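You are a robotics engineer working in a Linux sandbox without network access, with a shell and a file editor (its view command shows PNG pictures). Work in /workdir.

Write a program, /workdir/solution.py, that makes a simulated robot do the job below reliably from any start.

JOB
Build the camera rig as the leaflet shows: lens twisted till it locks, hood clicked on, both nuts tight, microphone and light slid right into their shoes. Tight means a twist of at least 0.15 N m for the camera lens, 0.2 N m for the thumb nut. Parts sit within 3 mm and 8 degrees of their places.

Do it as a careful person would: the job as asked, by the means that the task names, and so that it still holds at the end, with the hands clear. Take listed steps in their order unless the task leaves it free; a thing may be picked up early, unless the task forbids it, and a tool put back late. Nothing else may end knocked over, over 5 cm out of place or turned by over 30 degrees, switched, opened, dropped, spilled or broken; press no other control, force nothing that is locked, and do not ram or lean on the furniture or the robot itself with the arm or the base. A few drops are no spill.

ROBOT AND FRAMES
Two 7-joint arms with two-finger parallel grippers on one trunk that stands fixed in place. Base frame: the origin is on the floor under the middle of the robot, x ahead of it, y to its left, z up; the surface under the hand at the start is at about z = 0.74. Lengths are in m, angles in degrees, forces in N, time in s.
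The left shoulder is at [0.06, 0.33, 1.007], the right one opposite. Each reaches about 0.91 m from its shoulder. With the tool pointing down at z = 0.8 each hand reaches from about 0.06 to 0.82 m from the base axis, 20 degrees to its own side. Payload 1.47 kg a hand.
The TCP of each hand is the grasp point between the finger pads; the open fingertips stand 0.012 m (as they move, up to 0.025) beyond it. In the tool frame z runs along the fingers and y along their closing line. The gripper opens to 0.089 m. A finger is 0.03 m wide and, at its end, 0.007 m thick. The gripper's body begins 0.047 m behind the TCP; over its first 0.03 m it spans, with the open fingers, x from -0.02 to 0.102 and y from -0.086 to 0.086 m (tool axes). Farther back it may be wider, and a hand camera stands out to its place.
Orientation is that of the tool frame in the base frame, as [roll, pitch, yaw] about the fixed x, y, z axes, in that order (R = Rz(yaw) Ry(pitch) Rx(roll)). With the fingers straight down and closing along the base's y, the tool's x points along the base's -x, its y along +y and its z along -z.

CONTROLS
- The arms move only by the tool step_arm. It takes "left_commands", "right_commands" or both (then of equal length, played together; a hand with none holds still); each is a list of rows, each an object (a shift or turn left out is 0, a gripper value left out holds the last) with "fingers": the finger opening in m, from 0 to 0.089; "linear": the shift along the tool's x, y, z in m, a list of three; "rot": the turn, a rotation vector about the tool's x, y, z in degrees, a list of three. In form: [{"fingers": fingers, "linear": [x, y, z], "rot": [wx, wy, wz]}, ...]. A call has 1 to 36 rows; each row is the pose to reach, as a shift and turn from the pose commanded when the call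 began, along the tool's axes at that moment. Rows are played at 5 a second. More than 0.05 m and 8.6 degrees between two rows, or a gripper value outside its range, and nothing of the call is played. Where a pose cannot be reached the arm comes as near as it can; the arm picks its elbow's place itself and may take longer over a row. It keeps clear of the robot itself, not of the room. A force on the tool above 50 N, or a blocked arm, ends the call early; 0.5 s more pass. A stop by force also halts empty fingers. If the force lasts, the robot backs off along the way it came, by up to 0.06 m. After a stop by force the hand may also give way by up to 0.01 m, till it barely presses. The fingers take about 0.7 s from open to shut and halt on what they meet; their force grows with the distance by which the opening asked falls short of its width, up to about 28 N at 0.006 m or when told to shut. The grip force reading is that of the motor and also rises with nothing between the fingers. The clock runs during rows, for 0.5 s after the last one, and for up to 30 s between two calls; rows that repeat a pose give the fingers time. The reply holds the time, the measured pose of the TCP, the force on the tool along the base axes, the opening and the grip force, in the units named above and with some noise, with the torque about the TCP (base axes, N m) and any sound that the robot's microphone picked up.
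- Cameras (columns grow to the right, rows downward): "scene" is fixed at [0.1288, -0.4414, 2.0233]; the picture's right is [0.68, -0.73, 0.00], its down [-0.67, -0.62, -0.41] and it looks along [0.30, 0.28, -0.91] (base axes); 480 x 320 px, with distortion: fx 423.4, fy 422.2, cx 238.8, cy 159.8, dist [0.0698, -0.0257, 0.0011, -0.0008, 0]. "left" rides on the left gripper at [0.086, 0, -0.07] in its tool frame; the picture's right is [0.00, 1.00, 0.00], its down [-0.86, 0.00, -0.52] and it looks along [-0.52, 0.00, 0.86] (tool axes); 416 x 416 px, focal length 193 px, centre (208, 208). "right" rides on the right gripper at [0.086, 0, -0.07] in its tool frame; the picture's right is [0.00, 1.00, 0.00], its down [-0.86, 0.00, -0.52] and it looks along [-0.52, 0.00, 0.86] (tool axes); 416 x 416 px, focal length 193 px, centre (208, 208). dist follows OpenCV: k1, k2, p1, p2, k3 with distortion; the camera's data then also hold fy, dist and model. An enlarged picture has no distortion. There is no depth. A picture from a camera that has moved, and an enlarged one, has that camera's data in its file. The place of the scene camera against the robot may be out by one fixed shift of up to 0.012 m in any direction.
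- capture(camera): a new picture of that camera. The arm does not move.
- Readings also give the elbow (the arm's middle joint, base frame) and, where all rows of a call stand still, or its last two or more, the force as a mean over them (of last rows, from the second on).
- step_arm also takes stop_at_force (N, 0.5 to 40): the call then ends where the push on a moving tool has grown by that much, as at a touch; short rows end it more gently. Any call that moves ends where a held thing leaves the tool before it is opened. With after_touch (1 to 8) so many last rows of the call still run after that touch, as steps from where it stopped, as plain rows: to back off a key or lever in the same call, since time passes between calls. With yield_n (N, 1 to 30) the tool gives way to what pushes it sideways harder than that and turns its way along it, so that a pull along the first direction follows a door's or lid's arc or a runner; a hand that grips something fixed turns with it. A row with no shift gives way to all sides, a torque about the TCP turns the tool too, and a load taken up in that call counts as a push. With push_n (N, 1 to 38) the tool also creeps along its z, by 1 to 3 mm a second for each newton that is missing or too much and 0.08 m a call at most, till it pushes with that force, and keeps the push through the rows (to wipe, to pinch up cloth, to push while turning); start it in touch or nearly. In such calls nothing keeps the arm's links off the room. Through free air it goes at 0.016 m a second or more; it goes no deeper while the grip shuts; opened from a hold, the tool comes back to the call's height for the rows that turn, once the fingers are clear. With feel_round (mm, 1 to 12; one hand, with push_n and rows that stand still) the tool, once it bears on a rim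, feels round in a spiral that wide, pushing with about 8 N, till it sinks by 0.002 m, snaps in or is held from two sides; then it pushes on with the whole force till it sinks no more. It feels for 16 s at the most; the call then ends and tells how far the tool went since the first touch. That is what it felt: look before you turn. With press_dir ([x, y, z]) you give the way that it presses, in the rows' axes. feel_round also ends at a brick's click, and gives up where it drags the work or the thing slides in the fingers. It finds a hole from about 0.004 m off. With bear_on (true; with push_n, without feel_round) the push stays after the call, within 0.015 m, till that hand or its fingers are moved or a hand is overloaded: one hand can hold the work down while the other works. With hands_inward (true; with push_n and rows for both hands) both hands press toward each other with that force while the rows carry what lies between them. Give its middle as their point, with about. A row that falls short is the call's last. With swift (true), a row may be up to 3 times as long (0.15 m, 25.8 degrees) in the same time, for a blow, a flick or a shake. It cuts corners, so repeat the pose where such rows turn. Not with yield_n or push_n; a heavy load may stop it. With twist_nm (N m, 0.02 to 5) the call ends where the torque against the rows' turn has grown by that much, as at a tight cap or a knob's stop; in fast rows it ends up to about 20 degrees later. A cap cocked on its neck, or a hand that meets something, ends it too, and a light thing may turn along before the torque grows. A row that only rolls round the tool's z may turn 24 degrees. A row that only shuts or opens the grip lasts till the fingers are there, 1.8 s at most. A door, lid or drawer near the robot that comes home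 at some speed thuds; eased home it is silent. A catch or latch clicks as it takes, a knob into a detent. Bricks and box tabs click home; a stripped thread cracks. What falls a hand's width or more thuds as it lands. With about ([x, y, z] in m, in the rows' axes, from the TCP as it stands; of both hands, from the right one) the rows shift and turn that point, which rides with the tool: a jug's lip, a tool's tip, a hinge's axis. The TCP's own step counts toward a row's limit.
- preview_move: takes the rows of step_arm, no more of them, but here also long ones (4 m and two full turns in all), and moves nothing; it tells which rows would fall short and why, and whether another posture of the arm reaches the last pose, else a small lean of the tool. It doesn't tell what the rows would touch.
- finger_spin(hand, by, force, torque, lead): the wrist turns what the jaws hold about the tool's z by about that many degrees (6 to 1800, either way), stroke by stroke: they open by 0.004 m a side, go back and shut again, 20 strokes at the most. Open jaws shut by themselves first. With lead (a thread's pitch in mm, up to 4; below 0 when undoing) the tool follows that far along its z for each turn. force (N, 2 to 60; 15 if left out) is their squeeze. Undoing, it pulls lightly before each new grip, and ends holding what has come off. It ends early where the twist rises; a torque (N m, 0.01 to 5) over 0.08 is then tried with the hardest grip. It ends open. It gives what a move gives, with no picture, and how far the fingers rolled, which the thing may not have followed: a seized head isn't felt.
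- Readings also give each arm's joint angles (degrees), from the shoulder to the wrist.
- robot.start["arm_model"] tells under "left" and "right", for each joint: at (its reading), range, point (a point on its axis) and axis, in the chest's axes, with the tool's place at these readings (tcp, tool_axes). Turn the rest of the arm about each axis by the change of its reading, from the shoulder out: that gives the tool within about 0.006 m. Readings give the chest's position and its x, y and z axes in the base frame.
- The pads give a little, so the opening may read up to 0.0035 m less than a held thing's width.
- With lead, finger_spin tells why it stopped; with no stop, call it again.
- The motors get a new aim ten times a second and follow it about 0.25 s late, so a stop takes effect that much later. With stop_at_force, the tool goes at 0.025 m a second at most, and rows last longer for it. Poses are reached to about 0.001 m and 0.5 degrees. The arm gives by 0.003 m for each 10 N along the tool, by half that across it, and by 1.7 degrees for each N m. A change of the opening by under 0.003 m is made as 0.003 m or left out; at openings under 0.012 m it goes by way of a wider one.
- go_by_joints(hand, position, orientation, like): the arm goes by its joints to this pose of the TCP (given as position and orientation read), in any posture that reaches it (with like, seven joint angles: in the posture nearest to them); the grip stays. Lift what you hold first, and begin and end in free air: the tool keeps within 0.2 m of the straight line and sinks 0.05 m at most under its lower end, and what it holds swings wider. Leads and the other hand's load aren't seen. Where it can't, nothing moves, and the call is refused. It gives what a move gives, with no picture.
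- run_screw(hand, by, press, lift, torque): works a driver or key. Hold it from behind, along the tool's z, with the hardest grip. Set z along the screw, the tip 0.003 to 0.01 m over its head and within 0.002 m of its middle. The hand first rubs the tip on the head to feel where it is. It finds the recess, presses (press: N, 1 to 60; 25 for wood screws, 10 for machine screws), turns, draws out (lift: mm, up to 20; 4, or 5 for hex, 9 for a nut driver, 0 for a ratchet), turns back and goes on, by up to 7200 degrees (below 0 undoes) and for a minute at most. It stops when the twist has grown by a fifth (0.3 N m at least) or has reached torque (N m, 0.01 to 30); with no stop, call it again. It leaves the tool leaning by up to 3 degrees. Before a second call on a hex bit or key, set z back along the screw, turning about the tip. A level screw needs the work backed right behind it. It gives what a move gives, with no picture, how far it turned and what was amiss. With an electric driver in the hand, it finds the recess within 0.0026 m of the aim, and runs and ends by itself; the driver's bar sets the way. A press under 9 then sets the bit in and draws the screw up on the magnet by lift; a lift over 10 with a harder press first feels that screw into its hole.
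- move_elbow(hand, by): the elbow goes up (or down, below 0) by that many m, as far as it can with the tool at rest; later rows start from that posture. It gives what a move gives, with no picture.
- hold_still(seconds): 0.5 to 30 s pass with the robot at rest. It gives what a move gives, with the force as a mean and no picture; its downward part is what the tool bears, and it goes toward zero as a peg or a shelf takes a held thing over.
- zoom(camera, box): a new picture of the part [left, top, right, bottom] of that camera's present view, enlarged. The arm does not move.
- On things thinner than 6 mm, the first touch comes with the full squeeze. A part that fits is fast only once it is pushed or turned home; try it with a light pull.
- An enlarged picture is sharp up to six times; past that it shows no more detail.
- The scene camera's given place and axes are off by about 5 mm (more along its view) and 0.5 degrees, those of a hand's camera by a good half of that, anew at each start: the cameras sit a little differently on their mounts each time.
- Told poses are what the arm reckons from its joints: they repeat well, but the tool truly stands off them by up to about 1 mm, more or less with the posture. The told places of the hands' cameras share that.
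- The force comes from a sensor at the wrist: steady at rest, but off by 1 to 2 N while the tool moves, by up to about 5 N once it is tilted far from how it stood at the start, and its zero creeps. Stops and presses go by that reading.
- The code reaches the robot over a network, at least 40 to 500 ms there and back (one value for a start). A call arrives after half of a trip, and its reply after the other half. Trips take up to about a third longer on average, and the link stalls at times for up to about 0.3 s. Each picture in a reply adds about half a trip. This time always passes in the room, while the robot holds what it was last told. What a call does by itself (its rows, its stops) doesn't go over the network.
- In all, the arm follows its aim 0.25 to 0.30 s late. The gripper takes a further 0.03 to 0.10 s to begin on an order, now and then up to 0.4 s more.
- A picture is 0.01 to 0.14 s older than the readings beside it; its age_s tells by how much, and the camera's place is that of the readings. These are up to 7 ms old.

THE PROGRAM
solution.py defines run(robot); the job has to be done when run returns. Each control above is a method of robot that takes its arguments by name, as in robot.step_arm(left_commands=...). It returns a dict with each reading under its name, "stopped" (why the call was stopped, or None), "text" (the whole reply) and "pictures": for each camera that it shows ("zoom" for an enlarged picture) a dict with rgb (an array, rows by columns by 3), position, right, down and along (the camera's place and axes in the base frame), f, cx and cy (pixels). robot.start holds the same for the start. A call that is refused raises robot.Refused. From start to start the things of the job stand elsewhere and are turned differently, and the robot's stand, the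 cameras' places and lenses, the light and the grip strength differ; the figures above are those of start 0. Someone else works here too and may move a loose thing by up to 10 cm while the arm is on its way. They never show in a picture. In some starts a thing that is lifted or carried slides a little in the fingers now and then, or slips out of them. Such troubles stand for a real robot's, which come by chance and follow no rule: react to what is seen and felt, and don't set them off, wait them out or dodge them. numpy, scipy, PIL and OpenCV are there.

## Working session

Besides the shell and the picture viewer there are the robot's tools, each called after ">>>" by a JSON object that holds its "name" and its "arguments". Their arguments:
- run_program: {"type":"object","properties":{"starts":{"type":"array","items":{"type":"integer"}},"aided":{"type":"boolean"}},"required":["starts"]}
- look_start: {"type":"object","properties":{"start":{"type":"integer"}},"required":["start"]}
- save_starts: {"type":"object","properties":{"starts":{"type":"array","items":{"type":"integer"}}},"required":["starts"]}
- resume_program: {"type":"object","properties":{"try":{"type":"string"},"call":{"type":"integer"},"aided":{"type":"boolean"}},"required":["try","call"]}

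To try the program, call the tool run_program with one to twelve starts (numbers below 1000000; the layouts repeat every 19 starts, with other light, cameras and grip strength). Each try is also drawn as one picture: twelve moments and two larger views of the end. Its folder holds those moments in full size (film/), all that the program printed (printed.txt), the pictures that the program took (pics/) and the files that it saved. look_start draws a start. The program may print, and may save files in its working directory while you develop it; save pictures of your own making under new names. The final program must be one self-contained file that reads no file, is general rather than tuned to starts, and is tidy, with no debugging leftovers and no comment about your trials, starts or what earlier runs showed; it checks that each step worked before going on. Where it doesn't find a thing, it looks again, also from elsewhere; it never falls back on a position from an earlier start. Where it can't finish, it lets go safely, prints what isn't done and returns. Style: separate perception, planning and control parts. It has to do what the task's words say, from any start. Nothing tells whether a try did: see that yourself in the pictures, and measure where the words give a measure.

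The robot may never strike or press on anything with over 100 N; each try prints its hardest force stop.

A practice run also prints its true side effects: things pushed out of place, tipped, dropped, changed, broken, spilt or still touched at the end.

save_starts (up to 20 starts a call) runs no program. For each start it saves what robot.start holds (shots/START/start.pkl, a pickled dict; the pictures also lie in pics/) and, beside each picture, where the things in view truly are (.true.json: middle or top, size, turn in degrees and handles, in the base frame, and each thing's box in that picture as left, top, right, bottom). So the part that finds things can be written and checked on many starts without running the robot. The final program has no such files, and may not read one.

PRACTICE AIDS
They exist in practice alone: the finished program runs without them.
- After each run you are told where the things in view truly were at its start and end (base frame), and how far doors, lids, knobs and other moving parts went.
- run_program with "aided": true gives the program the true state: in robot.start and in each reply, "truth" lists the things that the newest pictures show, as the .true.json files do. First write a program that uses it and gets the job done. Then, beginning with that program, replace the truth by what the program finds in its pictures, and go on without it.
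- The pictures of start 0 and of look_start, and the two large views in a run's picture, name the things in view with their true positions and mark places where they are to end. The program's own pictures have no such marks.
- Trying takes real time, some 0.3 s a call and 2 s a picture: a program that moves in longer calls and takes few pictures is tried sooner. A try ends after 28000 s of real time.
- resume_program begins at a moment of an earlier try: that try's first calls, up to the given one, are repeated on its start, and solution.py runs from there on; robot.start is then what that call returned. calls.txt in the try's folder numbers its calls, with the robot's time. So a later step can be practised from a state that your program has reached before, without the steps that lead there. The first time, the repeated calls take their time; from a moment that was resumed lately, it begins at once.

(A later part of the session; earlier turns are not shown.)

>>> {"name": "run_program", "arguments": {"starts": [123,124,125,126,127,128,129,130], "aided": true}}

```text
start 123: the program ran to its end; ended at 1890 s after 802 calls; force stops 0; side effects: none; picture: runs/058_start123/film.png
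truly, at the start (base frame, m): rig base middle [0.618, -0.232, 0.793], turned 88.0 degrees; video camera middle [0.449, -0.096, 0.765], turned -11.0 degrees; battery pack middle [0.4, -0.431, 0.765], turned 20.0 degrees; top bar middle [0.731, -0.151, 0.762], turned -90.0 degrees; wooden grip middle [0.662, -0.042, 0.777], turned -57.0 degrees; wooden grip middle [0.422, -0.018, 0.777], turned 97.0 degrees; shotgun microphone middle [0.36, 0.028, 0.758], turned -158.0 degrees; video light middle [0.552, -0.407, 0.77], turned 165.0 degrees; amber filter middle [0.635, -0.474, 0.774], turned -81.0 degrees; camera lens middle [0.452, -0.267, 0.764], turned 10.0 degrees; lens hood middle [0.372, -0.316, 0.751], turned 10.0 degrees; thumb nut middle [0.559, -0.011, 0.747], turned -56.0 degrees; thumb nut middle [0.482, 0.054, 0.747], turned 65.0 degrees; large sail middle [0.455, -0.558, 0.784], turned -90.0 degrees
truly, at the end (base frame, m): rig base middle [0.626, -0.235, 0.793], turned -92.0 degrees; video camera middle [0.606, -0.234, 0.787], turned -92.0 degrees; battery pack middle [0.658, -0.237, 0.778], turned -92.0 degrees; top bar middle [0.609, -0.234, 0.835], turned -92.0 degrees; wooden grip middle [0.604, -0.343, 0.79], turned -1.0 degrees; wooden grip middle [0.614, -0.127, 0.79], turned -117.0 degrees; shotgun microphone middle [0.618, -0.186, 0.854], turned -92.0 degrees; video light middle [0.617, -0.283, 0.866], turned -93.0 degrees; amber filter middle [0.611, -0.283, 0.883], turned -93.0 degrees; camera lens middle [0.562, -0.232, 0.786], turned -92.0 degrees; lens hood middle [0.533, -0.231, 0.786], turned -92.0 degrees; thumb nut middle [0.605, -0.342, 0.843], turned 177.0 degrees; thumb nut middle [0.613, -0.127, 0.843], turned 42.0 degrees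; large sail middle [0.455, -0.558, 0.784], turned -90.0 degrees; large sail middle [0.455, -0.613, 0.784], turned -90.0 degrees; large sail middle [0.455, -0.668, 0.784], turned -90.0 degrees
left grip: DROP
right nut: DROP
right nut: the right nut does not take the thread with this end
microphone: DROP
filter: DROP
filter: the filter is not where it was
BUILT
real 1943 cpu 426

start 124: the program ran to its end; ended at 2153 s after 880 calls; force stops 0; side effects: none; picture: runs/058_start124/film.png
truly, at the start (base frame, m): rig base middle [0.618, -0.06, 0.793], turned -90.0 degrees; video camera middle [0.407, 0.026, 0.765], turned -69.0 degrees; battery pack middle [0.709, -0.299, 0.765], turned -64.0 degrees; top bar middle [0.745, -0.036, 0.762], turned -82.0 degrees; wooden grip middle [0.599, 0.132, 0.777], turned 130.0 degrees; wooden grip middle [0.725, 0.174, 0.777], turned 81.0 degrees; shotgun microphone middle [0.43, 0.186, 0.758], turned 5.0 degrees; video light middle [0.526, -0.237, 0.77], turned -84.0 degrees; amber filter middle [0.631, -0.31, 0.774], turned -76.0 degrees; camera lens middle [0.47, -0.142, 0.764], turned -113.0 degrees; lens hood middle [0.396, -0.236, 0.751], turned 74.0 degrees; thumb nut middle [0.497, 0.037, 0.747], turned -13.0 degrees; thumb nut middle [0.498, 0.112, 0.747], turned -119.0 degrees; large sail middle [0.455, -0.408, 0.784], turned -90.0 degrees; large sail middle [0.455, -0.463, 0.784], turned -90.0 degrees; long mast middle [0.62, -0.415, 0.813], turned -90.0 degrees
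truly, at the end (base frame, m): rig base middle [0.619, -0.059, 0.793], turned -92.0 degrees; video camera middle [0.598, -0.058, 0.787], turned -92.0 degrees; battery pack middle [0.651, -0.06, 0.778], turned -92.0 degrees; top bar middle [0.602, -0.059, 0.835], turned -92.0 degrees; wooden grip middle [0.599, -0.167, 0.79], turned 68.0 degrees; wooden grip middle [0.605, 0.05, 0.79], turned 85.0 degrees; shotgun microphone middle [0.611, -0.011, 0.854], turned -91.0 degrees; video light middle [0.611, -0.107, 0.866], turned -92.0 degrees; amber filter middle [0.605, -0.107, 0.883], turned -92.0 degrees; camera lens middle [0.554, -0.057, 0.786], turned 88.0 degrees; lens hood middle [0.526, -0.056, 0.786], turned 88.0 degrees; thumb nut middle [0.605, 0.049, 0.843], turned -29.0 degrees; thumb nut middle [0.598, -0.166, 0.843], turned 119.0 degrees; large sail middle [0.455, -0.408, 0.784], turned -90.0 degrees; large sail middle [0.455, -0.463, 0.784], turned -90.0 degrees; large sail middle [0.455, -0.518, 0.784], turned -90.0 degrees
left grip: DROP
left nut: it slipped
left nut: DROP
left nut: the left nut does not take the thread with this end
left nut: the left nut lies otherwise than planned
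right nut: it slipped
microphone: DROP
filter: DROP
BUILT
real 2304 cpu 622

start 125: the program ran to its end; ended at 1194 s after 524 calls; force stops 0; side effects: none; picture: runs/058_start125/film.png
truly, at the start (base frame, m): rig base middle [0.678, -0.219, 0.793], turned -91.0 degrees; video camera middle [0.477, -0.108, 0.765], turned -77.0 degrees; battery pack middle [0.778, -0.425, 0.765], turned -21.0 degrees; top bar middle [0.785, -0.213, 0.762], turned -95.0 degrees; wooden grip middle [0.572, -0.131, 0.777], turned -20.0 degrees; wooden grip middle [0.55, -0.23, 0.777], turned 12.0 degrees; shotgun microphone middle [0.455, 0.014, 0.758], turned 138.0 degrees; video light middle [0.48, -0.419, 0.77], turned -148.0 degrees; amber filter middle [0.688, -0.458, 0.774], turned -126.0 degrees; camera lens middle [0.449, -0.231, 0.764], turned 115.0 degrees; lens hood middle [0.492, -0.334, 0.751], turned 168.0 degrees; thumb nut middle [0.69, 0.017, 0.747], turned -115.0 degrees; thumb nut middle [0.627, 0.012, 0.747], turned 86.0 degrees; large sail middle [0.505, -0.558, 0.784], turned -90.0 degrees; large sail middle [0.505, -0.613, 0.784], turned -90.0 degrees; filter block middle [0.688, -0.458, 0.749], turned -126.0 degrees
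truly, at the end (base frame, m): rig base middle [0.683, -0.221, 0.793], turned -92.0 degrees; video camera middle [0.654, -0.22, 0.791], turned -92.0 degrees; battery pack middle [0.449, -0.11, 0.765], turned 90.0 degrees; top bar middle [0.704, -0.22, 0.782], turned -91.0 degrees; wooden grip middle [0.662, -0.328, 0.79], turned -40.0 degrees; wooden grip middle [0.668, -0.113, 0.79], turned 17.0 degrees; shotgun microphone middle [0.455, 0.014, 0.758], turned 138.0 degrees; video light middle [0.48, -0.419, 0.77], turned -148.0 degrees; amber filter middle [0.688, -0.458, 0.774], turned -126.0 degrees; camera lens middle [0.612, -0.219, 0.778], turned 93.0 degrees; lens hood middle [0.584, -0.218, 0.77], turned 104.0 degrees; thumb nut middle [0.69, 0.017, 0.747], turned -115.0 degrees; thumb nut middle [0.627, 0.012, 0.747], turned 86.0 degrees; large sail middle [0.505, -0.558, 0.784], turned -90.0 degrees; large sail middle [0.505, -0.613, 0.784], turned -90.0 degrees; large sail middle [0.505, -0.668, 0.784], turned -90.0 degrees
battery: it slipped
bar: DROP
review lost ['battery']
bar: the bar was not found
battery: the battery lies otherwise than planned
battery: the battery lies otherwise than planned
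battery: the battery did not go into its place
battery: it slipped
battery: the base does not show where it was
battery: the base was not found
GAVE UP giving up on the battery
real 1393 cpu 375

start 126: the program ran to its end; ended at 2315 s after 905 calls; force stops 0; side effects: none; picture: runs/058_start126/film.png
truly, at the start (base frame, m): rig base middle [0.576, -0.008, 0.793], turned -81.0 degrees; video camera middle [0.434, 0.069, 0.765], turned -86.0 degrees; battery pack middle [0.446, -0.282, 0.765], turned -175.0 degrees; top bar middle [0.723, 0.122, 0.762], turned -88.0 degrees; wooden grip middle [0.362, 0.134, 0.777], turned 81.0 degrees; wooden grip middle [0.552, 0.209, 0.777], turned 87.0 degrees; shotgun microphone middle [0.411, 0.248, 0.758], turned 97.0 degrees; video light middle [0.495, -0.207, 0.77], turned -52.0 degrees; amber filter middle [0.578, -0.21, 0.774], turned -66.0 degrees; camera lens middle [0.426, -0.047, 0.764], turned -110.0 degrees; lens hood middle [0.37, -0.176, 0.751], turned -75.0 degrees; thumb nut middle [0.606, 0.208, 0.747], turned 113.0 degrees; thumb nut middle [0.59, 0.257, 0.747], turned 93.0 degrees; large sail middle [0.455, -0.358, 0.784], turned -90.0 degrees; filter block middle [0.577, -0.21, 0.749], turned -66.0 degrees; large sail middle [0.455, -0.413, 0.784], turned -90.0 degrees
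truly, at the end (base frame, m): rig base middle [0.583, -0.012, 0.793], turned -83.0 degrees; video camera middle [0.563, -0.014, 0.787], turned -84.0 degrees; battery pack middle [0.615, -0.009, 0.778], turned 97.0 degrees; top bar middle [0.566, -0.015, 0.835], turned -83.0 degrees; wooden grip middle [0.579, -0.121, 0.79], turned 87.0 degrees; wooden grip middle [0.553, 0.093, 0.79], turned 155.0 degrees; shotgun microphone middle [0.567, 0.034, 0.854], turned -83.0 degrees; video light middle [0.582, -0.061, 0.866], turned -83.0 degrees; amber filter middle [0.576, -0.062, 0.884], turned 105.0 degrees; camera lens middle [0.519, -0.019, 0.786], turned 96.0 degrees; lens hood middle [0.491, -0.022, 0.786], turned -84.0 degrees; thumb nut middle [0.578, -0.121, 0.843], turned 98.0 degrees; thumb nut middle [0.553, 0.093, 0.843], turned 48.0 degrees; large sail middle [0.455, -0.413, 0.784], turned -90.0 degrees; large sail middle [0.455, -0.468, 0.784], turned -90.0 degrees; large sail middle [0.455, -0.358, 0.784], turned -90.0 degrees
hood: the hood is not where it was
bar: DROP
bar: a finger touched something on its way in
microphone: DROP
microphone: the microphone is not all the way in
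light: DROP
light: the light is not all the way in
light: the light is not all the way in
light: the light is not all the way in
filter: DROP
filter: the filter did not go into its place
filter: the filter is not all the way in
filter: the fingers did not close on the filter as expected
filter: the fingers did not close on the filter as expected
filter: the fingers did not close on the filter as expected
filter: the fingers did not close on the filter as expected
GAVE UP giving up on the filter
real 2166 cpu 447

start 127: the program ran to its end; ended at 3467 s after 1091 calls; force stops 0; side effects: none; picture: runs/058_start127/film.png
truly, at the start (base frame, m): rig base middle [0.668, -0.11, 0.793], turned -90.0 degrees; video camera middle [0.442, -0.019, 0.765], turned -91.0 degrees; battery pack middle [0.766, -0.238, 0.765], turned 104.0 degrees; top bar middle [0.791, -0.048, 0.762], turned -87.0 degrees; wooden grip middle [0.714, 0.129, 0.777], turned 78.0 degrees; wooden grip middle [0.566, 0.019, 0.777], turned -65.0 degrees; shotgun microphone middle [0.488, 0.081, 0.758], turned -75.0 degrees; video light middle [0.561, -0.282, 0.77], turned -52.0 degrees; amber filter middle [0.726, -0.358, 0.774], turned -79.0 degrees; camera lens middle [0.532, -0.12, 0.764], turned 50.0 degrees; lens hood middle [0.438, -0.212, 0.751], turned 11.0 degrees; thumb nut middle [0.656, 0.057, 0.747], turned -2.0 degrees; thumb nut middle [0.597, 0.134, 0.747], turned 96.0 degrees; large sail middle [0.505, -0.458, 0.784], turned -90.0 degrees; large sail middle [0.505, -0.513, 0.784], turned -90.0 degrees
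truly, at the end (base frame, m): rig base middle [0.67, -0.113, 0.793], turned -94.0 degrees; video camera middle [0.649, -0.111, 0.787], turned -93.0 degrees; battery pack middle [0.451, -0.055, 0.765], turned -90.0 degrees; top bar middle [0.653, -0.112, 0.835], turned -94.0 degrees; wooden grip middle [0.658, -0.004, 0.79], turned 38.0 degrees; wooden grip middle [0.646, -0.219, 0.79], turned -98.0 degrees; shotgun microphone middle [0.488, 0.081, 0.758], turned -75.0 degrees; video light middle [0.561, -0.282, 0.77], turned -52.0 degrees; amber filter middle [0.726, -0.358, 0.774], turned -79.0 degrees; camera lens middle [0.605, -0.109, 0.786], turned 87.0 degrees; lens hood middle [0.577, -0.107, 0.786], turned -93.0 degrees; thumb nut middle [0.656, 0.057, 0.747], turned -2.0 degrees; thumb nut middle [0.597, 0.134, 0.747], turned 96.0 degrees; large sail middle [0.505, -0.458, 0.784], turned -90.0 degrees; large sail middle [0.505, -0.513, 0.784], turned -90.0 degrees; large sail middle [0.505, -0.568, 0.784], turned -90.0 degrees
left grip: DROP
bar: DROP
review lost ['battery']
battery: there is no way to bring the battery to its place
battery: there is no way to bring the battery to its place
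battery: there is no way to bring the battery to its place
battery: there is no way to bring the battery to its place
battery: there is no way to bring the battery to its place
battery: there is no way to bring the battery to its place
battery: there is no way to bring the battery to its place
GAVE UP giving up on the battery
real 5833 cpu 3834

start 128: the program ran to its end; ended at 2157 s after 833 calls; force stops 0; side effects: none; picture: runs/058_start128/film.png
truly, at the start (base frame, m): rig base middle [0.618, -0.102, 0.793], turned -93.0 degrees; video camera middle [0.415, -0.021, 0.765], turned -145.0 degrees; battery pack middle [0.398, -0.295, 0.765], turned 38.0 degrees; top bar middle [0.737, -0.137, 0.762], turned -98.0 degrees; wooden grip middle [0.467, 0.082, 0.777], turned 89.0 degrees; wooden grip middle [0.713, 0.103, 0.777], turned 124.0 degrees; shotgun microphone middle [0.368, 0.101, 0.758], turned 8.0 degrees; video light middle [0.476, -0.309, 0.77], turned 61.0 degrees; amber filter middle [0.727, -0.331, 0.774], turned -115.0 degrees; camera lens middle [0.364, -0.138, 0.764], turned -96.0 degrees; lens hood middle [0.498, -0.134, 0.751], turned -86.0 degrees; thumb nut middle [0.591, 0.068, 0.747], turned 123.0 degrees; thumb nut middle [0.468, 0.157, 0.747], turned -123.0 degrees; large sail middle [0.455, -0.458, 0.784], turned -90.0 degrees; large sail middle [0.455, -0.513, 0.784], turned -90.0 degrees; long mast middle [0.62, -0.465, 0.813], turned -90.0 degrees
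truly, at the end (base frame, m): rig base middle [0.622, -0.097, 0.793], turned -93.0 degrees; video camera middle [0.601, -0.095, 0.787], turned -93.0 degrees; battery pack middle [0.654, -0.099, 0.778], turned -93.0 degrees; top bar middle [0.605, -0.095, 0.835], turned -93.0 degrees; wooden grip middle [0.598, -0.204, 0.79], turned 85.0 degrees; wooden grip middle [0.611, 0.012, 0.79], turned -122.0 degrees; shotgun microphone middle [0.615, -0.048, 0.854], turned -93.0 degrees; video light middle [0.613, -0.144, 0.866], turned -93.0 degrees; amber filter middle [0.607, -0.144, 0.883], turned -93.0 degrees; camera lens middle [0.557, -0.093, 0.786], turned 87.0 degrees; lens hood middle [0.528, -0.091, 0.786], turned -93.0 degrees; thumb nut middle [0.598, -0.204, 0.843], turned 52.0 degrees; thumb nut middle [0.61, 0.012, 0.843], turned -151.0 degrees; large sail middle [0.455, -0.458, 0.784], turned -90.0 degrees; large sail middle [0.455, -0.513, 0.784], turned -90.0 degrees; large sail middle [0.455, -0.568, 0.784], turned -90.0 degrees
left grip: DROP
right nut: DROP
right nut: the right nut does not take the thread with this end
microphone: DROP
microphone: the microphone is not in its place
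light: DROP
BUILT
real 2088 cpu 472

start 129: the program ran to its end; ended at 1840 s after 709 calls; force stops 0; side effects: none; picture: runs/058_start129/film.png
truly, at the start (base frame, m): rig base middle [0.622, -0.112, 0.793], turned -91.0 degrees; video camera middle [0.426, -0.021, 0.765], turned -47.0 degrees; battery pack middle [0.558, -0.442, 0.765], turned -69.0 degrees; top bar middle [0.741, -0.068, 0.762], turned -96.0 degrees; wooden grip middle [0.412, 0.157, 0.777], turned 176.0 degrees; wooden grip middle [0.607, 0.084, 0.777], turned -108.0 degrees; shotgun microphone middle [0.408, 0.085, 0.758], turned -83.0 degrees; video light middle [0.486, -0.283, 0.77], turned -107.0 degrees; amber filter middle [0.585, -0.321, 0.774], turned -102.0 degrees; camera lens middle [0.4, -0.131, 0.764], turned -98.0 degrees; lens hood middle [0.408, -0.33, 0.751], turned -151.0 degrees; thumb nut middle [0.544, 0.099, 0.747], turned -8.0 degrees; thumb nut middle [0.592, 0.15, 0.747], turned -163.0 degrees; large sail middle [0.455, -0.458, 0.784], turned -90.0 degrees; filter block middle [0.584, -0.321, 0.749], turned -102.0 degrees; large sail middle [0.455, -0.513, 0.784], turned -90.0 degrees
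truly, at the end (base frame, m): rig base middle [0.626, -0.113, 0.793], turned -92.0 degrees; video camera middle [0.605, -0.112, 0.787], turned -93.0 degrees; battery pack middle [0.658, -0.115, 0.778], turned 87.0 degrees; top bar middle [0.609, -0.112, 0.835], turned -92.0 degrees; wooden grip middle [0.613, -0.005, 0.79], turned -177.0 degrees; wooden grip middle [0.604, -0.221, 0.79], turned -50.0 degrees; shotgun microphone middle [0.618, -0.064, 0.854], turned -92.0 degrees; video light middle [0.617, -0.161, 0.866], turned -92.0 degrees; amber filter middle [0.41, -0.057, 0.742], turned 0.0 degrees; camera lens middle [0.561, -0.11, 0.786], turned 87.0 degrees; lens hood middle [0.532, -0.109, 0.786], turned 87.0 degrees; thumb nut middle [0.604, -0.22, 0.843], turned -30.0 degrees; thumb nut middle [0.613, -0.004, 0.843], turned 178.0 degrees; large sail middle [0.455, -0.458, 0.784], turned -90.0 degrees; large sail middle [0.455, -0.513, 0.784], turned -90.0 degrees; large sail middle [0.455, -0.568, 0.784], turned -90.0 degrees
left grip: DROP
microphone: DROP
light: DROP
filter: DROP
filter: the filter lies otherwise than planned
filter: the fingers did not close on the filter as expected
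filter: the filter is not where it was
filter: a finger touched something on its way in
filter: a finger touched something on its way in
filter: a finger touched something on its way in
GAVE UP giving up on the filter
real 1671 cpu 325

start 130: the program ran to its end; ended at 1613 s after 689 calls; force stops 0; side effects: none; picture: runs/058_start130/film.png
truly, at the start (base frame, m): rig base middle [0.608, -0.199, 0.793], turned 83.0 degrees; video camera middle [0.423, -0.11, 0.765], turned -90.0 degrees; battery pack middle [0.426, -0.419, 0.765], turned 104.0 degrees; top bar middle [0.73, -0.177, 0.762], turned -91.0 degrees; wooden grip middle [0.742, -0.012, 0.777], turned -70.0 degrees; wooden grip middle [0.601, -0.023, 0.777], turned 144.0 degrees; shotgun microphone middle [0.387, 0.036, 0.758], turned -29.0 degrees; video light middle [0.508, -0.43, 0.77], turned -48.0 degrees; amber filter middle [0.733, -0.371, 0.774], turned -97.0 degrees; camera lens middle [0.39, -0.215, 0.764], turned -73.0 degrees; lens hood middle [0.421, -0.317, 0.751], turned -78.0 degrees; thumb nut middle [0.473, -0.205, 0.747], turned -163.0 degrees; thumb nut middle [0.527, -0.001, 0.747], turned 43.0 degrees; large sail middle [0.455, -0.558, 0.784], turned -90.0 degrees
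truly, at the end (base frame, m): rig base middle [0.607, -0.203, 0.793], turned -95.0 degrees; video camera middle [0.587, -0.201, 0.787], turned -95.0 degrees; battery pack middle [0.639, -0.205, 0.778], turned 85.0 degrees; top bar middle [0.59, -0.202, 0.835], turned -94.0 degrees; wooden grip middle [0.598, -0.094, 0.79], turned 2.0 degrees; wooden grip middle [0.582, -0.309, 0.79], turned -160.0 degrees; shotgun microphone middle [0.601, -0.155, 0.854], turned -94.0 degrees; video light middle [0.597, -0.251, 0.866], turned -95.0 degrees; amber filter middle [0.59, -0.25, 0.883], turned 85.0 degrees; camera lens middle [0.543, -0.198, 0.786], turned -94.0 degrees; lens hood middle [0.514, -0.196, 0.786], turned -94.0 degrees; thumb nut middle [0.581, -0.309, 0.843], turned 176.0 degrees; thumb nut middle [0.598, -0.094, 0.843], turned 19.0 degrees; large sail middle [0.455, -0.558, 0.784], turned -90.0 degrees; large sail middle [0.455, -0.613, 0.784], turned -90.0 degrees; large sail middle [0.455, -0.668, 0.784], turned -90.0 degrees
left grip: DROP
bar: DROP
bar: the bar lies otherwise than planned
bar: the bar lies otherwise than planned
light: DROP
filter: DROP
BUILT
real 1589 cpu 290
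```

```bash
cd /workdir; grep -a -c drag_out runs/058*/log.txt; for s in 125 127; do echo == $s; awk '/^DROP bar/{f=1} f' runs/058_start$s/log.txt | grep -a -v -E "go_by|look zoom|look capture|preview|low way" | head -42 | cut -c1-260; done
```

```text
runs/058_start123/log.txt:0
runs/058_start124/log.txt:8
runs/058_start125/log.txt:0
runs/058_start126/log.txt:4
runs/058_start127/log.txt:0
runs/058_start128/log.txt:0
runs/058_start129/log.txt:0
runs/058_start130/log.txt:0
== 125
DROP bar [ 671.03 -219.18  918.63] in base [ -0.78 -11.5  178.7 ]
322 t647 carry>gl>drop    r [ 669.9 -275.   928.2] F[-0.62  0.1  -0.3 ] g63.7  
## bar: DROP
323 t649 work>recover>rise    r [ 670.2 -274.6  999.8] F[-0.6  0.3  0.5] g63.7  
325 t652 find>scan>set_fingers    r [ 494.3 -109.3  999.2] F[ 0.11 -0.22  0.47] g87.5  
       STALE battery  [-14.54   1.67   3.07] tilt 62
       locate_rig base moved 1.0 mm 0.3 deg [0.58] err[-0.9  0.6  1.7] 
       review battery 200 0.29[-0.3  0.6  2.1]; camera 1537 0.68[0.6 0.3 2.6]; left grip 435 0.93[0.4 0.2 0.6]; right grip 459 0.93[0.  0.3 0.9]
## review lost ['battery']
       truly battery [([0.73, -0.223, 0.775], 87.0, 62), ([0.73, -0.223, 0.775], 87.0, 62)]
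       truly bar [([0.702, -0.223, 0.801], -92.0, 69), ([0.702, -0.223, 0.801], -92.0, 69)]
       find bar 0.01 (array([ 669.5 , -133.63,  754.05]), 43, np.float64(1.0))
       find bar 0.00 (array([ 590.61, -213.68,  748.75]), 55, np.float64(1.0))
       find bar 0.03 (array([ 705.8 , -158.21,  859.47]), -83, np.float64(-0.0))
       find bar 0.06 (array([ 661.16, -219.62,  831.65]), -92, np.float64(1.0))
       find battery 0.23 (array([ 711.33, -220.24,  750.42]), 87, np.float64(0.0))
       find battery 0.16 (array([ 749.4 , -216.28,  745.04]), 93, np.float64(1.0))
       find battery 0.38 (array([ 706.77, -220.77,  764.28]), 86, np.float64(0.5))
       find battery 0.26 (array([ 718.14, -220.41,  757.79]), -92, np.float64(1.0))
       locate_rig base moved 1.7 mm 0.2 deg [0.64] err[0.1 0.8 0.4] 
       review battery 307 0.67; camera 1819 0.70[-0.5  0.3  2.9]; left grip 455 0.87[0.6 0.1 0.2]; right grip 454 0.78[0.9 0.4 0.5]; left nut 369 0.93; right nut 370 0.92; microphone 608 0.94; light 1256 0.78; filter 418 0.68
       truly bar [([0.702, -0.223, 0.801], -92.0, 69), ([0.702, -0.223, 0.801], -92.0, 69)]
       find bar 0.01 (array([ 713.2 , -103.71,  753.91]), -65, np.float64(1.0))
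       find bar 0.00 None
       find bar 0.05 (array([ 718.78, -172.93,  870.96]), -45, np.float64(-0.0))
       find bar 0.09 (array([ 661.61, -221.66,  833.22]), -92, np.float64(1.0))
       locate_rig base moved 1.7 mm 0.1 deg [0.61] err[-0.9  0.7  1.6] 
       review battery 334 0.64; camera 1542 0.67[0.6 0.3 2.5]; left grip 435 0.95[0.5 0.3 0.6]; right grip 459 0.88[0.5 0.3 0.9]
       truly bar [([0.702, -0.223, 0.801], -92.0, 69), ([0.702, -0.223, 0.801], -92.0, 69)]
       find bar 0.02 (array([ 629.24, -216.46,  753.91]), 88, np.float64(1.0))
       find bar 0.00 (array([ 571.55, -203.87,  755.63]), 36, np.float64(0.9))
       find bar 0.03 (array([ 695.82, -293.64,  811.9 ]), -85, np.float64(-0.1))
       find bar 0.06 (array([ 661.26, -219.41,  831.6 ]), -92, np.float64(1.0))
## bar: the bar was not found
       plan battery None None
372 t798 enter>gl>glide    r [ 741.4 -224.   875.3] F[-0.3  0.2 -0.1] g87.5  
       locate battery moved 51.2 mm 177.5 deg [0.8, 0.8] err[ 1.  -0.4 -0.4] TILT 124 true 62 
## battery: the battery lies otherwise than planned
374 t799 recover>withdraw>set_fingers    r [ 741.7 -224.3  875.9] F[-0.31  0.06  0.01] g87.5  
375 t801 back_off>gl>glide    r [ 742.9 -225.7  929.5] F[-0.3  0.5  0.1] g87.5  ['right hand out of reach, approached as far as the arm can: row 5 (row 5: the arm is stretched; short by 0.007 m and 0.0 degrees)']
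376 t802 back_off>gl>glide    r [ 741.6 -225.2  931. ] F[-0.4  0.1  0.2] g87.5  ['right hand out of reach, approached as far as the arm can: row 1 (row 1: the arm is stretched; short by 0.005 m and 0.0 degrees)']
       plan battery None None
== 127
DROP bar [710.55 -84.91 878.38] in base [-27.22  36.34 135.71]
328 t742 carry>gl>drop    r [704.9 -64.9 897.2] F[ 1.   -0.11 -0.21] g65.3  
## bar: DROP
329 t743 recover>withdraw>set_fingers    r [704.9 -64.9 897.3] F[ 1.05 -0.01  0.32] g75.1  
330 t745 back_off>gl>glide    r [689.6 -71.9 954.6] F[0.9 0.  0.6] g75.1  
331 t747 work>recover>rise    r [689.5 -71.9 999.5] F[ 0.9 -0.3  0.3] g75.1  
       STALE battery  [7.36 1.01 0.65] tilt 17
339 t764 find>scan>set_fingers    r [624.4 -85.6 999.6] F[ 0.77 -0.31  0.5 ] g88.3  
       locate_rig base moved 2.2 mm 0.2 deg [0.67] err[-1.2  0.6  4.3] 
       review battery 258 0.39[1.6 0.3 0.8]; camera 1778 0.80[0.1 0.1 2.7]; left grip 459 0.96[-1.4  0.7  0.2]; right grip 454 0.90[-0.3  0.1  0.5]; right nut 361 0.66
## review lost ['battery']
       truly battery [([0.699, -0.113, 0.78], -91.0, 17), ([0.699, -0.113, 0.78], -91.0, 17)]
       truly bar [([0.741, -0.047, 0.762], -53.0, 0), ([0.741, -0.047, 0.762], -53.0, 0)]
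       find bar 0.67 (array([739.5 , -47.09, 756.84]), -53, np.float64(1.0))
       find battery 0.34 (array([ 699.76, -113.6 ,  740.25]), 88, np.float64(1.0))
       find battery 0.03 (array([707.08, -95.87, 742.04]), 164, np.float64(1.0))
       find battery 0.64 (array([ 705.24, -112.38,  758.86]), -91, np.float64(1.0))
       find battery 0.00 None
       plan bar None None
346 t804 enter>gl>glide    r [ 693.9 -113.5  887.6] F[ 0.6 -0.3 -0.6] g88.3  
       locate battery moved 1.9 mm 0.9 deg [1.0] err[0.8 0.6 2.9] 
348 t807 take_hold>gl>glide    r [ 694.9 -112.   842.5] F[ 0.7 -0.4 -0.2] g88.3  
       locate battery moved 0.5 mm 0.2 deg [0.99] err[1.1 0.6 3.5] 
350 t811 take_hold>close_in>touch  {'stop_at_force': 6}  r [ 697.4 -112.4  803.2] F[ 0.7 -0.4 -0.1] g88.3  
351 t813 take_hold>grip>set_fingers    r [ 697.2 -112.1  803.2] F[ 0.72  0.19 -0.15] g67.9  
352 t815 pick>gl>glide    r [ 697.  -112.3  833.1] F[ 0.8 -0.2 -1.6] g67.9  
       locate_held battery moved 1.8 mm 1.1 deg [0.99] err[0.9 0.1 2.9] 
355 t822 carry>gl>glide    r [453.5 -55.2 824.8] F[ 0.3 -0.5 -2.1] g67.9  
356 t825 set_aside>set_down>touch  {'stop_at_force': np.float64(5.1)}  r [454.4 -55.7 787.9] F[ 0.5 -0.2 -0.6] g67.9 stopped in row 12 (right hand): changed by as much as was asked 
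357 t826 leave_at>let_go>set_fingers    r [454.4 -55.7 787.9] F[ 0.41 -0.29 -0.82] g77.2  
358 t828 back_off>gl>glide    r [468.6 -55.4 846.5] F[ 0.  -0.4 -1.1] g77.2  
       locate battery moved 2.5 mm 0.0 deg [1.0] err[ 0.1 -0.4  2.1] 
       plan bar [('right', 'tilt 17', 'tcp', array([44.1 , -2.02, 18.91]), 'gap 68'), ('right', 'tilt 17', 'tcp', array([44.1 , -2.02, 18.91]), 'gap 59')] False
360 t837 cpu5.4 enter>travel>rise    r [ 468.3  -56.  1000.1] F[ 0.4 -0.5 -1. ] g77.2  
362 t843 enter>gl>glide    r [741.9 -73.4 856.9] F[ 0.4 -0.6 -0.3] g68.4  
       locate bar moved 0.5 mm 0.1 deg [0.86, 0.51] err[-1.  -0.2  2.7] 
364 t846 take_hold>gl>glide    r [754.2 -79.2 814. ] F[ 0.6 -0.7 -0.1] g68.4  
       locate bar moved 0.1 mm 0.1 deg [0.81, 0.44] err[-1.1 -0.2  2.7] 
366 t850 take_hold>close_in>touch  {'stop_at_force': 6}  r [765.3 -83.6 776.1] F[ 0.8 -0.4  0. ] g68.4  
367 t852 take_hold>grip>set_fingers    r [765.1 -83.6 776.1] F[ 0.63 -0.55 -0.02] g51.2  
368 t854 pick>gl>glide    r [764.9 -83.7 806. ] F[ 0.7 -0.2 -2.9] g51.2  
       locate_held bar moved 1.3 mm 0.2 deg [0.75] err[-0.8 -0.3  2.5] 
```

```bash
cd /workdir; for s in 126; do echo == $s; awk '/^DROP light/{f=1} f' runs/058_start$s/log.txt | grep -a -v -E "go_by|look zoom|look capture|preview|low way|travel>rise|locate_rig|back_off|find >" | cut -c1-215 | grep -a -v -E "set_fingers|enter>gl" | head -130; done
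```

```text
== 126
DROP light [ 541.14 -103.61  921.62] in base [ 84.39 -52.12 179.85]
651 t1713 carry>gl>drop    l [ 539.8 -103.5  925.8] F[-0.66 -0.08  0.48] g84.5  ['heard: thud']
## light: DROP
652 t1715 work>recover>rise    l [ 539.7 -103.6 1000.5] F[-0.2  0.1  0.2] g84.5  
       review battery 230 0.91[-0.6  0.6  0.3]; microphone 339 0.85[0.  0.1 0.2]; filter 406 0.87
       truly light [([0.523, -0.269, 0.752], 106.0, 90), ([0.523, -0.269, 0.752], 106.0, 90)]
       find light 0.34 (array([ 551.12, -259.01,  752.34]), 106, np.float64(0.0))
       find light 0.05 (array([ 469.79, -216.24,  763.06]), -79, np.float64(-0.1))
       find light 0.09 (array([499.5 , -35.62, 747.53]), -177, np.float64(0.2))
       find light 0.02 (array([553.42, -68.41, 842.94]), -86, np.float64(1.0))
       plan light [('right', 'tilt 15', 'tcp', array([  0.  , -13.9 ,  33.73]), 'gap 88'), ('right', 'tilt 75', 'tcp', array([  0.  , -13.9 ,  33.73]), 'gap 79')] False
       locate light moved 1.1 mm 0.9 deg [0.79, 0.63] err[-0.4  2.6  1.2] 
667 t1768 take_hold>gl>glide    r [ 509.3 -269.3  806.1] F[ 0.1  0.  -0.8] g88.4  
       locate light moved 3.1 mm 1.3 deg [0.78, 0.55] err[ 0.5 -0.   1.9] 
669 t1771 take_hold>close_in>touch  {'stop_at_force': 6}  r [ 520.2 -270.2  767.7] F[ 0.2  0.  -0.1] g88.4  
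671 t1775 pick>gl>glide    r [ 520.3 -270.5  798.1] F[ 0.1 -0.2 -1.1] g70.0  
       locate_held light moved 2.7 mm 2.2 deg [0.69] err[ 0.5 -0.5  1.1] TILT 87 true 90 
674 t1784 carry>gl>glide    r [543.  -66.7 939.8] F[ 0.2 -0.5 -0.7] g71.3  
675 t1785 carry>gl>glide    r [542.7 -67.6 900.6] F[ 0.2 -0.3 -0.7] g71.3  
       STALE light in hand [-16.62  -0.33   0.78] tilt 25
       locate_held light moved 25.3 mm 26.7 deg [0.58, 0.58] err[-4.3  1.  -1.6] 
680 t1797 cpu4.2 lined_up>gl>glide    r [536.  -66.7 913.1] F[-0.1 -0.3 -0.9] g71.3  
681 t1799 slide_in>lined_up>touch  {'stop_at_force': 4}  r [535.5 -66.5 888. ] F[ 0.1 -0.1 -0.8] g71.3  
       STALE light in hand [-5.    1.79  1.86] tilt 2
       locate_held light moved 0.6 mm 0.9 deg [0.52, 0.53] err[-4.6  1.5  1.3] 
684 t1808 cpu6.5 slide_in>lined_up>settle    r [536.1 -66.7 888.8] F[-0.2 -0.8 -0.7] g71.3  
685 t1809 slide_in>lined_up>settle    r [536.1 -66.6 888.5] F[-0.3 -0.5 -0.9] g71.3  
686 t1810 work>slide_in>settle    r [536.8 -66.3 888.4] F[-0.1 -0.2 -1.2] g71.3  
687 t1811 work>slide_in>settle    r [536.6 -66.1 888.2] F[-0.1 -0.2 -0.8] g71.3  
688 t1813 work>slide_in>touch  {'stop_at_force': 2}  r [537.  -66.3 885.3] F[ 0.5 -0.5 -0.1] g71.3 stopped in row 4 (right hand): changed by as much as was asked 
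689 t1814 work>slide_in>nudge    r [537.  -66.4 885.4] F[ 0.23 -0.56 -0.17] g71.3  
690 t1817 work>slide_in>touch  {'stop_at_force': 5}  r [544.8 -64.2 885.5] F[ 0.8  1.9 -1.7] g70.8 stopped in row 7 (right hand): changed by as much as was asked 
691 t1818 slide_in>shove>nudge    r [545.  -64.2 885.6] F[-3.37  1.3   2.1 ] g70.8  
692 t1820 slide_in>shove>nudge    r [545.9 -64.1 885.6] F[-4.11  0.41  2.34] g70.8  
693 t1822 slide_in>shove>nudge    r [546.3 -64.1 885.9] F[-5.39 -0.12  1.46] g70.8  
694 t1824 slide_in>relax>nudge    r [546.2 -64.1 885.8] F[-0.73  0.49 -3.5 ] g70.8  
695 t1826 slide_in>relax>nudge    r [546.  -64.  885.8] F[-1.54 -0.92 -2.58] g70.8  
       STALE light  [13.53  1.36  1.27] tilt 0
       locate_seated light moved 14.2 mm 7.4 deg [0.67] err[-0.7 -0.4  0.8] [14.28  0.67  7.39]
## light: the light is not all the way in
700 t1837 cpu5.9 work>recover>rise    r [ 504.6  -69.1 1000.1] F[-0.2 -0.2 -0.4] g78.8  
       locate_seated light moved 0.6 mm 0.5 deg [0.92] err[-0.3 -1.2  0.4] [14.72  0.76  7.1 ]
705 t1851 cpu2.5 retake>gl>glide    l [566.6 -62.9 911.8] F[-0.6  0.   0.4] g79.2  
706 t1854 retake>close_in>touch  {'stop_at_force': 6}  l [566.7 -63.1 871.8] F[-0.6  0.   0.3] g79.2  
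708 t1857 work>slide_in>touch  {'stop_at_force': 5}  l [567.6 -62.5 872.4] F[-0.3  0.8  1. ] g70.0 stopped in row 3 (left hand): changed by as much as was asked 
709 t1858 slide_in>shove>nudge    l [568.7 -62.4 872.6] F[-1.65  1.84  1.09] g70.0  
710 t1860 slide_in>shove>nudge    l [570.1 -62.2 872.6] F[-0.52  0.02  0.49] g70.0  
711 t1862 slide_in>shove>nudge    l [572.  -62.1 872.6] F[-1.12  1.43  0.37] g70.0  
712 t1864 slide_in>shove>nudge    l [572.4 -61.9 872.6] F[-2.87  0.53  0.61] g70.0  
713 t1866 slide_in>shove>nudge    l [573.  -61.8 872.6] F[-4.79  1.45  1.27] g70.0  
714 t1867 slide_in>shove>nudge    l [573.4 -61.7 872.6] F[-5.28  0.65  1.29] g70.0  
715 t1869 slide_in>relax>nudge    l [573.4 -61.5 872.6] F[-1.81 -1.81  0.21] g70.0  
       STALE light  [8.29 0.62 1.24] tilt 0
       locate_seated light moved 8.6 mm 5.5 deg [0.92] err[ 0.4 -0.6  0.6] [8.73 0.43 5.53]
## light: the light is not all the way in
719 t1877 cpu2.8 work>recover>rise    l [ 573.9  -60.3 1000.4] F[-0.6 -0.5  0. ] g79.2  
       locate_seated light moved 0.7 mm 0.5 deg [0.83] err[0.9 0.1 0.5] [8.81 1.03 5.57]
724 t1892 cpu2.6 retake>gl>glide    r [573.5 -62.1 912.4] F[ 0.2 -0.2 -0.3] g78.8  
725 t1894 retake>close_in>touch  {'stop_at_force': 6}  r [574.3 -62.6 872.4] F[ 0.1 -0.3 -0.7] g78.8  
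727 t1897 work>slide_in>touch  {'stop_at_force': 5}  r [576.1 -62.4 872.6] F[ 1.  -0.6 -0.5] g70.0 stopped in row 3 (right hand): changed by as much as was asked 
728 t1899 slide_in>shove>nudge    r [576.3 -62.3 872.6] F[-2.23 -2.25  0.72] g70.0  
729 t1901 slide_in>shove>nudge    r [576.6 -62.1 872.8] F[-3.66 -2.12  1.13] g70.0  
730 t1903 slide_in>shove>nudge    r [577.  -62.1 872.8] F[-4.91 -1.91  1.56] g70.0  
731 t1904 slide_in>relax>nudge    r [577.1 -62.2 872.8] F[-2.03 -0.13 -2.21] g70.0  
732 t1906 slide_in>relax>nudge    r [576.9 -62.3 872.9] F[ 0.44  1.78 -0.55] g70.0  
       locate_seated light moved 6.2 mm 4.5 deg [0.9] err[-0.1  0.4  0.5] [6.42 1.13 4.49]
## light: the light is not all the way in
736 t1914 cpu2.8 work>recover>rise    r [ 576.2  -62.8 1000.8] F[-0.1 -0.6 -0.8] g79.2  
       locate_seated light moved 0.9 mm 0.9 deg [0.76] err[0.4 0.2 0.4] [6.06 1.33 4.08]
740 t1927 cpu2.7 retake>gl>glide    r [577.2 -61.5 912. ] F[ 0.2 -0.3 -1. ] g79.2  
741 t1930 retake>close_in>touch  {'stop_at_force': 6}  r [577.  -61.6 871.4] F[ 0.1 -0.5 -0.6] g79.2  
743 t1933 work>slide_in>touch  {'stop_at_force': 5}  r [582.4 -61.7 872.1] F[ 2.3 -0.8 -0.6] g70.0 stopped in row 5 (right hand): changed by as much as was asked 
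744 t1935 slide_in>shove>nudge    r [582.2 -61.7 872. ] F[-0.25 -2.7   0.5 ] g70.0  
745 t1937 slide_in>shove>nudge    r [582.5 -61.7 872. ] F[-3.52 -2.84  1.18] g70.0  
746 t1938 slide_in>shove>nudge    r [583.3 -61.5 872.1] F[-6.37 -4.4   2.28] g70.0  
747 t1940 slide_in>relax>nudge    r [582.6 -62.  872.3] F[ 1.8   1.09 -4.68] g70.0  
748 t1942 slide_in>relax>nudge    r [582.9 -61.9 872.4] F[-3.06  0.13  0.02] g70.0  
749 t1944 slide_in>relax>nudge    r [582.6 -61.9 872.4] F[ 1.19 -0.62 -0.79] g70.0  
       locate_seated light moved 0.9 mm 2.6 deg [0.71] err[ 1.1 -0.2  0.3] [-0.04  0.87  2.58]
STATE 13 call 752
       plan filter [('right', 'tilt 1', 'tcp', array([ 0.  ,  0.  , 70.97]), 'gap 21'), ('right', 'tilt 0', 'tcp', array([ 0.  ,  0.  , 70.97]), 'gap 12')] False
       locate filter moved 1.2 mm 0.5 deg [0.86] err[ 0.3  0.2 -0.4] 
757 t1964 take_hold>gl>glide    r [ 579.4 -208.1  854.9] F[ 0.3 -0.5 -0.2] g20.9  
       locate filter moved 1.5 mm 1.0 deg [0.87] err[ 1.6  0.3 -0.3] 
759 t1967 take_hold>close_in>touch  {'stop_at_force': 6}  r [ 580.  -208.6  815.2] F[ 0.2 -0.6 -0.6] g20.9  
761 t1970 pick>gl>glide    r [ 580.1 -208.3  845.1] F[-0.1 -0.3 -0.5] g3.3  
       locate_held filter moved 0.8 mm 0.2 deg [0.96] err[0.1 0.1 0.1] 
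764 t1976 carry>gl>glide    r [ 573.4  -64.2 1021.1] F[ 0.1 -0.7 -0.6] g3.3  
DROP filter [572.86 -63.56 979.97] in base [ 48.82 -16.22 238.72]
765 t1977 carry>gl>drop    r [ 573.3  -64.1 1021.1] F[ 0.18 -0.51 -0.57] g16.7  
## filter: DROP
       review battery 240 0.85[-0.5  0.3  0.8]; microphone 547 0.89[0.  0.1 0.4]; light 941 0.66[0.3 0.1 1. ]
       truly filter [([0.576, -0.069, 0.892], -83.0, 69), ([0.576, -0.069, 0.892], -83.0, 69)]
       find filter 0.19 (array([ 575.85, -196.19,  799.41]), -67, np.float64(-1.0))
       find filter 0.08 (array([ 567.15, -176.22,  799.45]), -68, np.float64(-1.0))
       find filter 0.18 (array([569.9 , -39.32, 885.68]), 80, np.float64(0.3))
       find filter 0.23 (array([573.52, -63.85, 871.05]), -85, np.float64(1.0))
       review battery 270 0.91[-0.3  1.   1.4]; microphone 505 0.87[-0.   0.3  0.3]; light 1277 0.76[0.  0.1 0.4]
       truly filter [([0.576, -0.069, 0.892], -83.0, 69), ([0.576, -0.069, 0.892], -83.0, 69)]
       find filter 0.26 (array([ 416.68, -570.73,  740.43]), 9, np.float64(0.0))
       find filter 0.10 (array([ 565.66, -179.  ,  801.45]), -67, np.float64(-1.0))
       find filter 0.24 (array([572.49, -41.97, 900.79]), -82, np.float64(-0.4))
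       find filter 0.46 (array([575.  , -66.36, 868.06]), -83, np.float64(1.0))
       STALE filter  [-0.89  4.94  5.68] tilt 69
       locate_seated filter moved 1.0 mm 0.9 deg [0.82] err[-1.2  6.3  6.2] TILT 5 true 69 [14.17  0.99  5.36]
810 t2088 cpu1.7 retake>gl>glide    l [575.6 -54.9 979. ] F[-0.3  0.2  0.3] g12.1  
811 t2091 retake>close_in>touch  {'stop_at_force': 6}  l [575.1 -58.8 939.2] F[ 0.2 -0.1  0.2] g12.1  
813 t2094 slot_in>slide_home>touch  {'stop_at_force': 4}  l [575.6 -58.8 939.1] F[0.1 0.1 0.5] g3.3 stopped in row 3 (left hand): changed by as much as was asked 
814 t2111 slot_in>slide_home>press  {'push_n': 8, 'feel_round': 3}  l [578.4 -57.4 938.6] F[-0.81  0.71  8.18] g3.5  ['the left tool went since the first touch: [0.0026, 0.0013, -0.0003]']
815 t2113 slide_home>relax>nudge    l [577.9 -57.2 938.6] F[-1.3 -1.   4.4] g3.5  
816 t2115 slide_home>relax>nudge    l [578.1 -57.  938.7] F[-1.18 -0.93  2.92] g3.5  
817 t2116 slide_home>relax>nudge    l [577.4 -56.  938.9] F[-0.87 -1.14  2.5 ] g3.5  
818 t2118 slot_in>slide_home>touch  {'stop_at_force': 4}  l [577.4 -55.9 939. ] F[-0.5 -0.6  1.6] g3.5 stopped in row 3 (left hand): changed by as much as was asked 
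819 t2135 slot_in>slide_home>press  {'push_n': 8, 'feel_round': 3}  l [576.1 -57.1 937.9] F[-2.09  0.    8.13] g3.3  ['the left tool went since the first touch: [-0.0013, -0.001, -0.0007]']
820 t2137 slide_home>relax>nudge    l [575.1 -57.3 938. ] F[ 0.13 -0.28  4.28] g3.3  
821 t2139 slide_home>relax>nudge    l [574.7 -57.3 938. ] F[0.14 0.15 2.6 ] g3.3  
822 t2140 slot_in>slide_home>touch  {'stop_at_force': 4}  l [574.9 -57.2 938. ] F[0.3 0.2 1.4] g3.3 stopped in row 3 (left hand): changed by as much as was asked 
823 t2157 slot_in>slide_home>press  {'push_n': 8, 'feel_round': 5}  l [574.  -52.1 937.1] F[-0.64  0.52  8.04] g3.5  ['the left tool went since the first touch: [-0.0009, 0.0052, -0.001]']
824 t2159 slide_home>relax>nudge    l [574.3 -51.2 937.2] F[-0.41 -3.17  4.82] g3.3  
825 t2161 slide_home>relax>nudge    l [574.1 -51.5 937.3] F[ 0.01 -1.87  3.71] g3.3  
826 t2163 slide_home>relax>nudge    l [574.6 -51.1 937.6] F[-0.74 -2.23  2.85] g3.3  
827 t2164 slide_home>relax>nudge    l [574.2 -51.4 937.7] F[-0.47 -1.33  1.43] g3.3  
828 t2166 slot_in>slide_home>touch  {'stop_at_force': 4}  l [574.9 -51.  937. ] F[-0.1  0.4  1.1] g3.3 stopped in row 3 (left hand): changed by as much as was asked 
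829 t2168 lined_up><genexpr>>touch  {'stop_at_force': 4}  l [572.2 -62.1 971.7] F[-0.1 -0.3 -0.1] g3.3  
830 t2171 lined_up><genexpr>>touch  {'stop_at_force': 4}  l [572.1 -61.8 994.6] F[-0.4  0.   0.2] g3.3  
## filter: the filter did not go into its place
       locate_held filter moved 17.6 mm 26.3 deg [0.52, 0.89] err[-0.6  7.  16.9] TILT 26 true 76 
       plan filter [('left', 'tilt 27', 'tcp', array([15.74,  1.2 , 54.98]), 'gap 12')] False
       STALE filter in hand [-0.61  6.98 16.95] tilt 76
       locate_held filter moved 0.1 mm 0.2 deg [0.83] err[-0.6  7.1 17.1] TILT 26 true 76 
```

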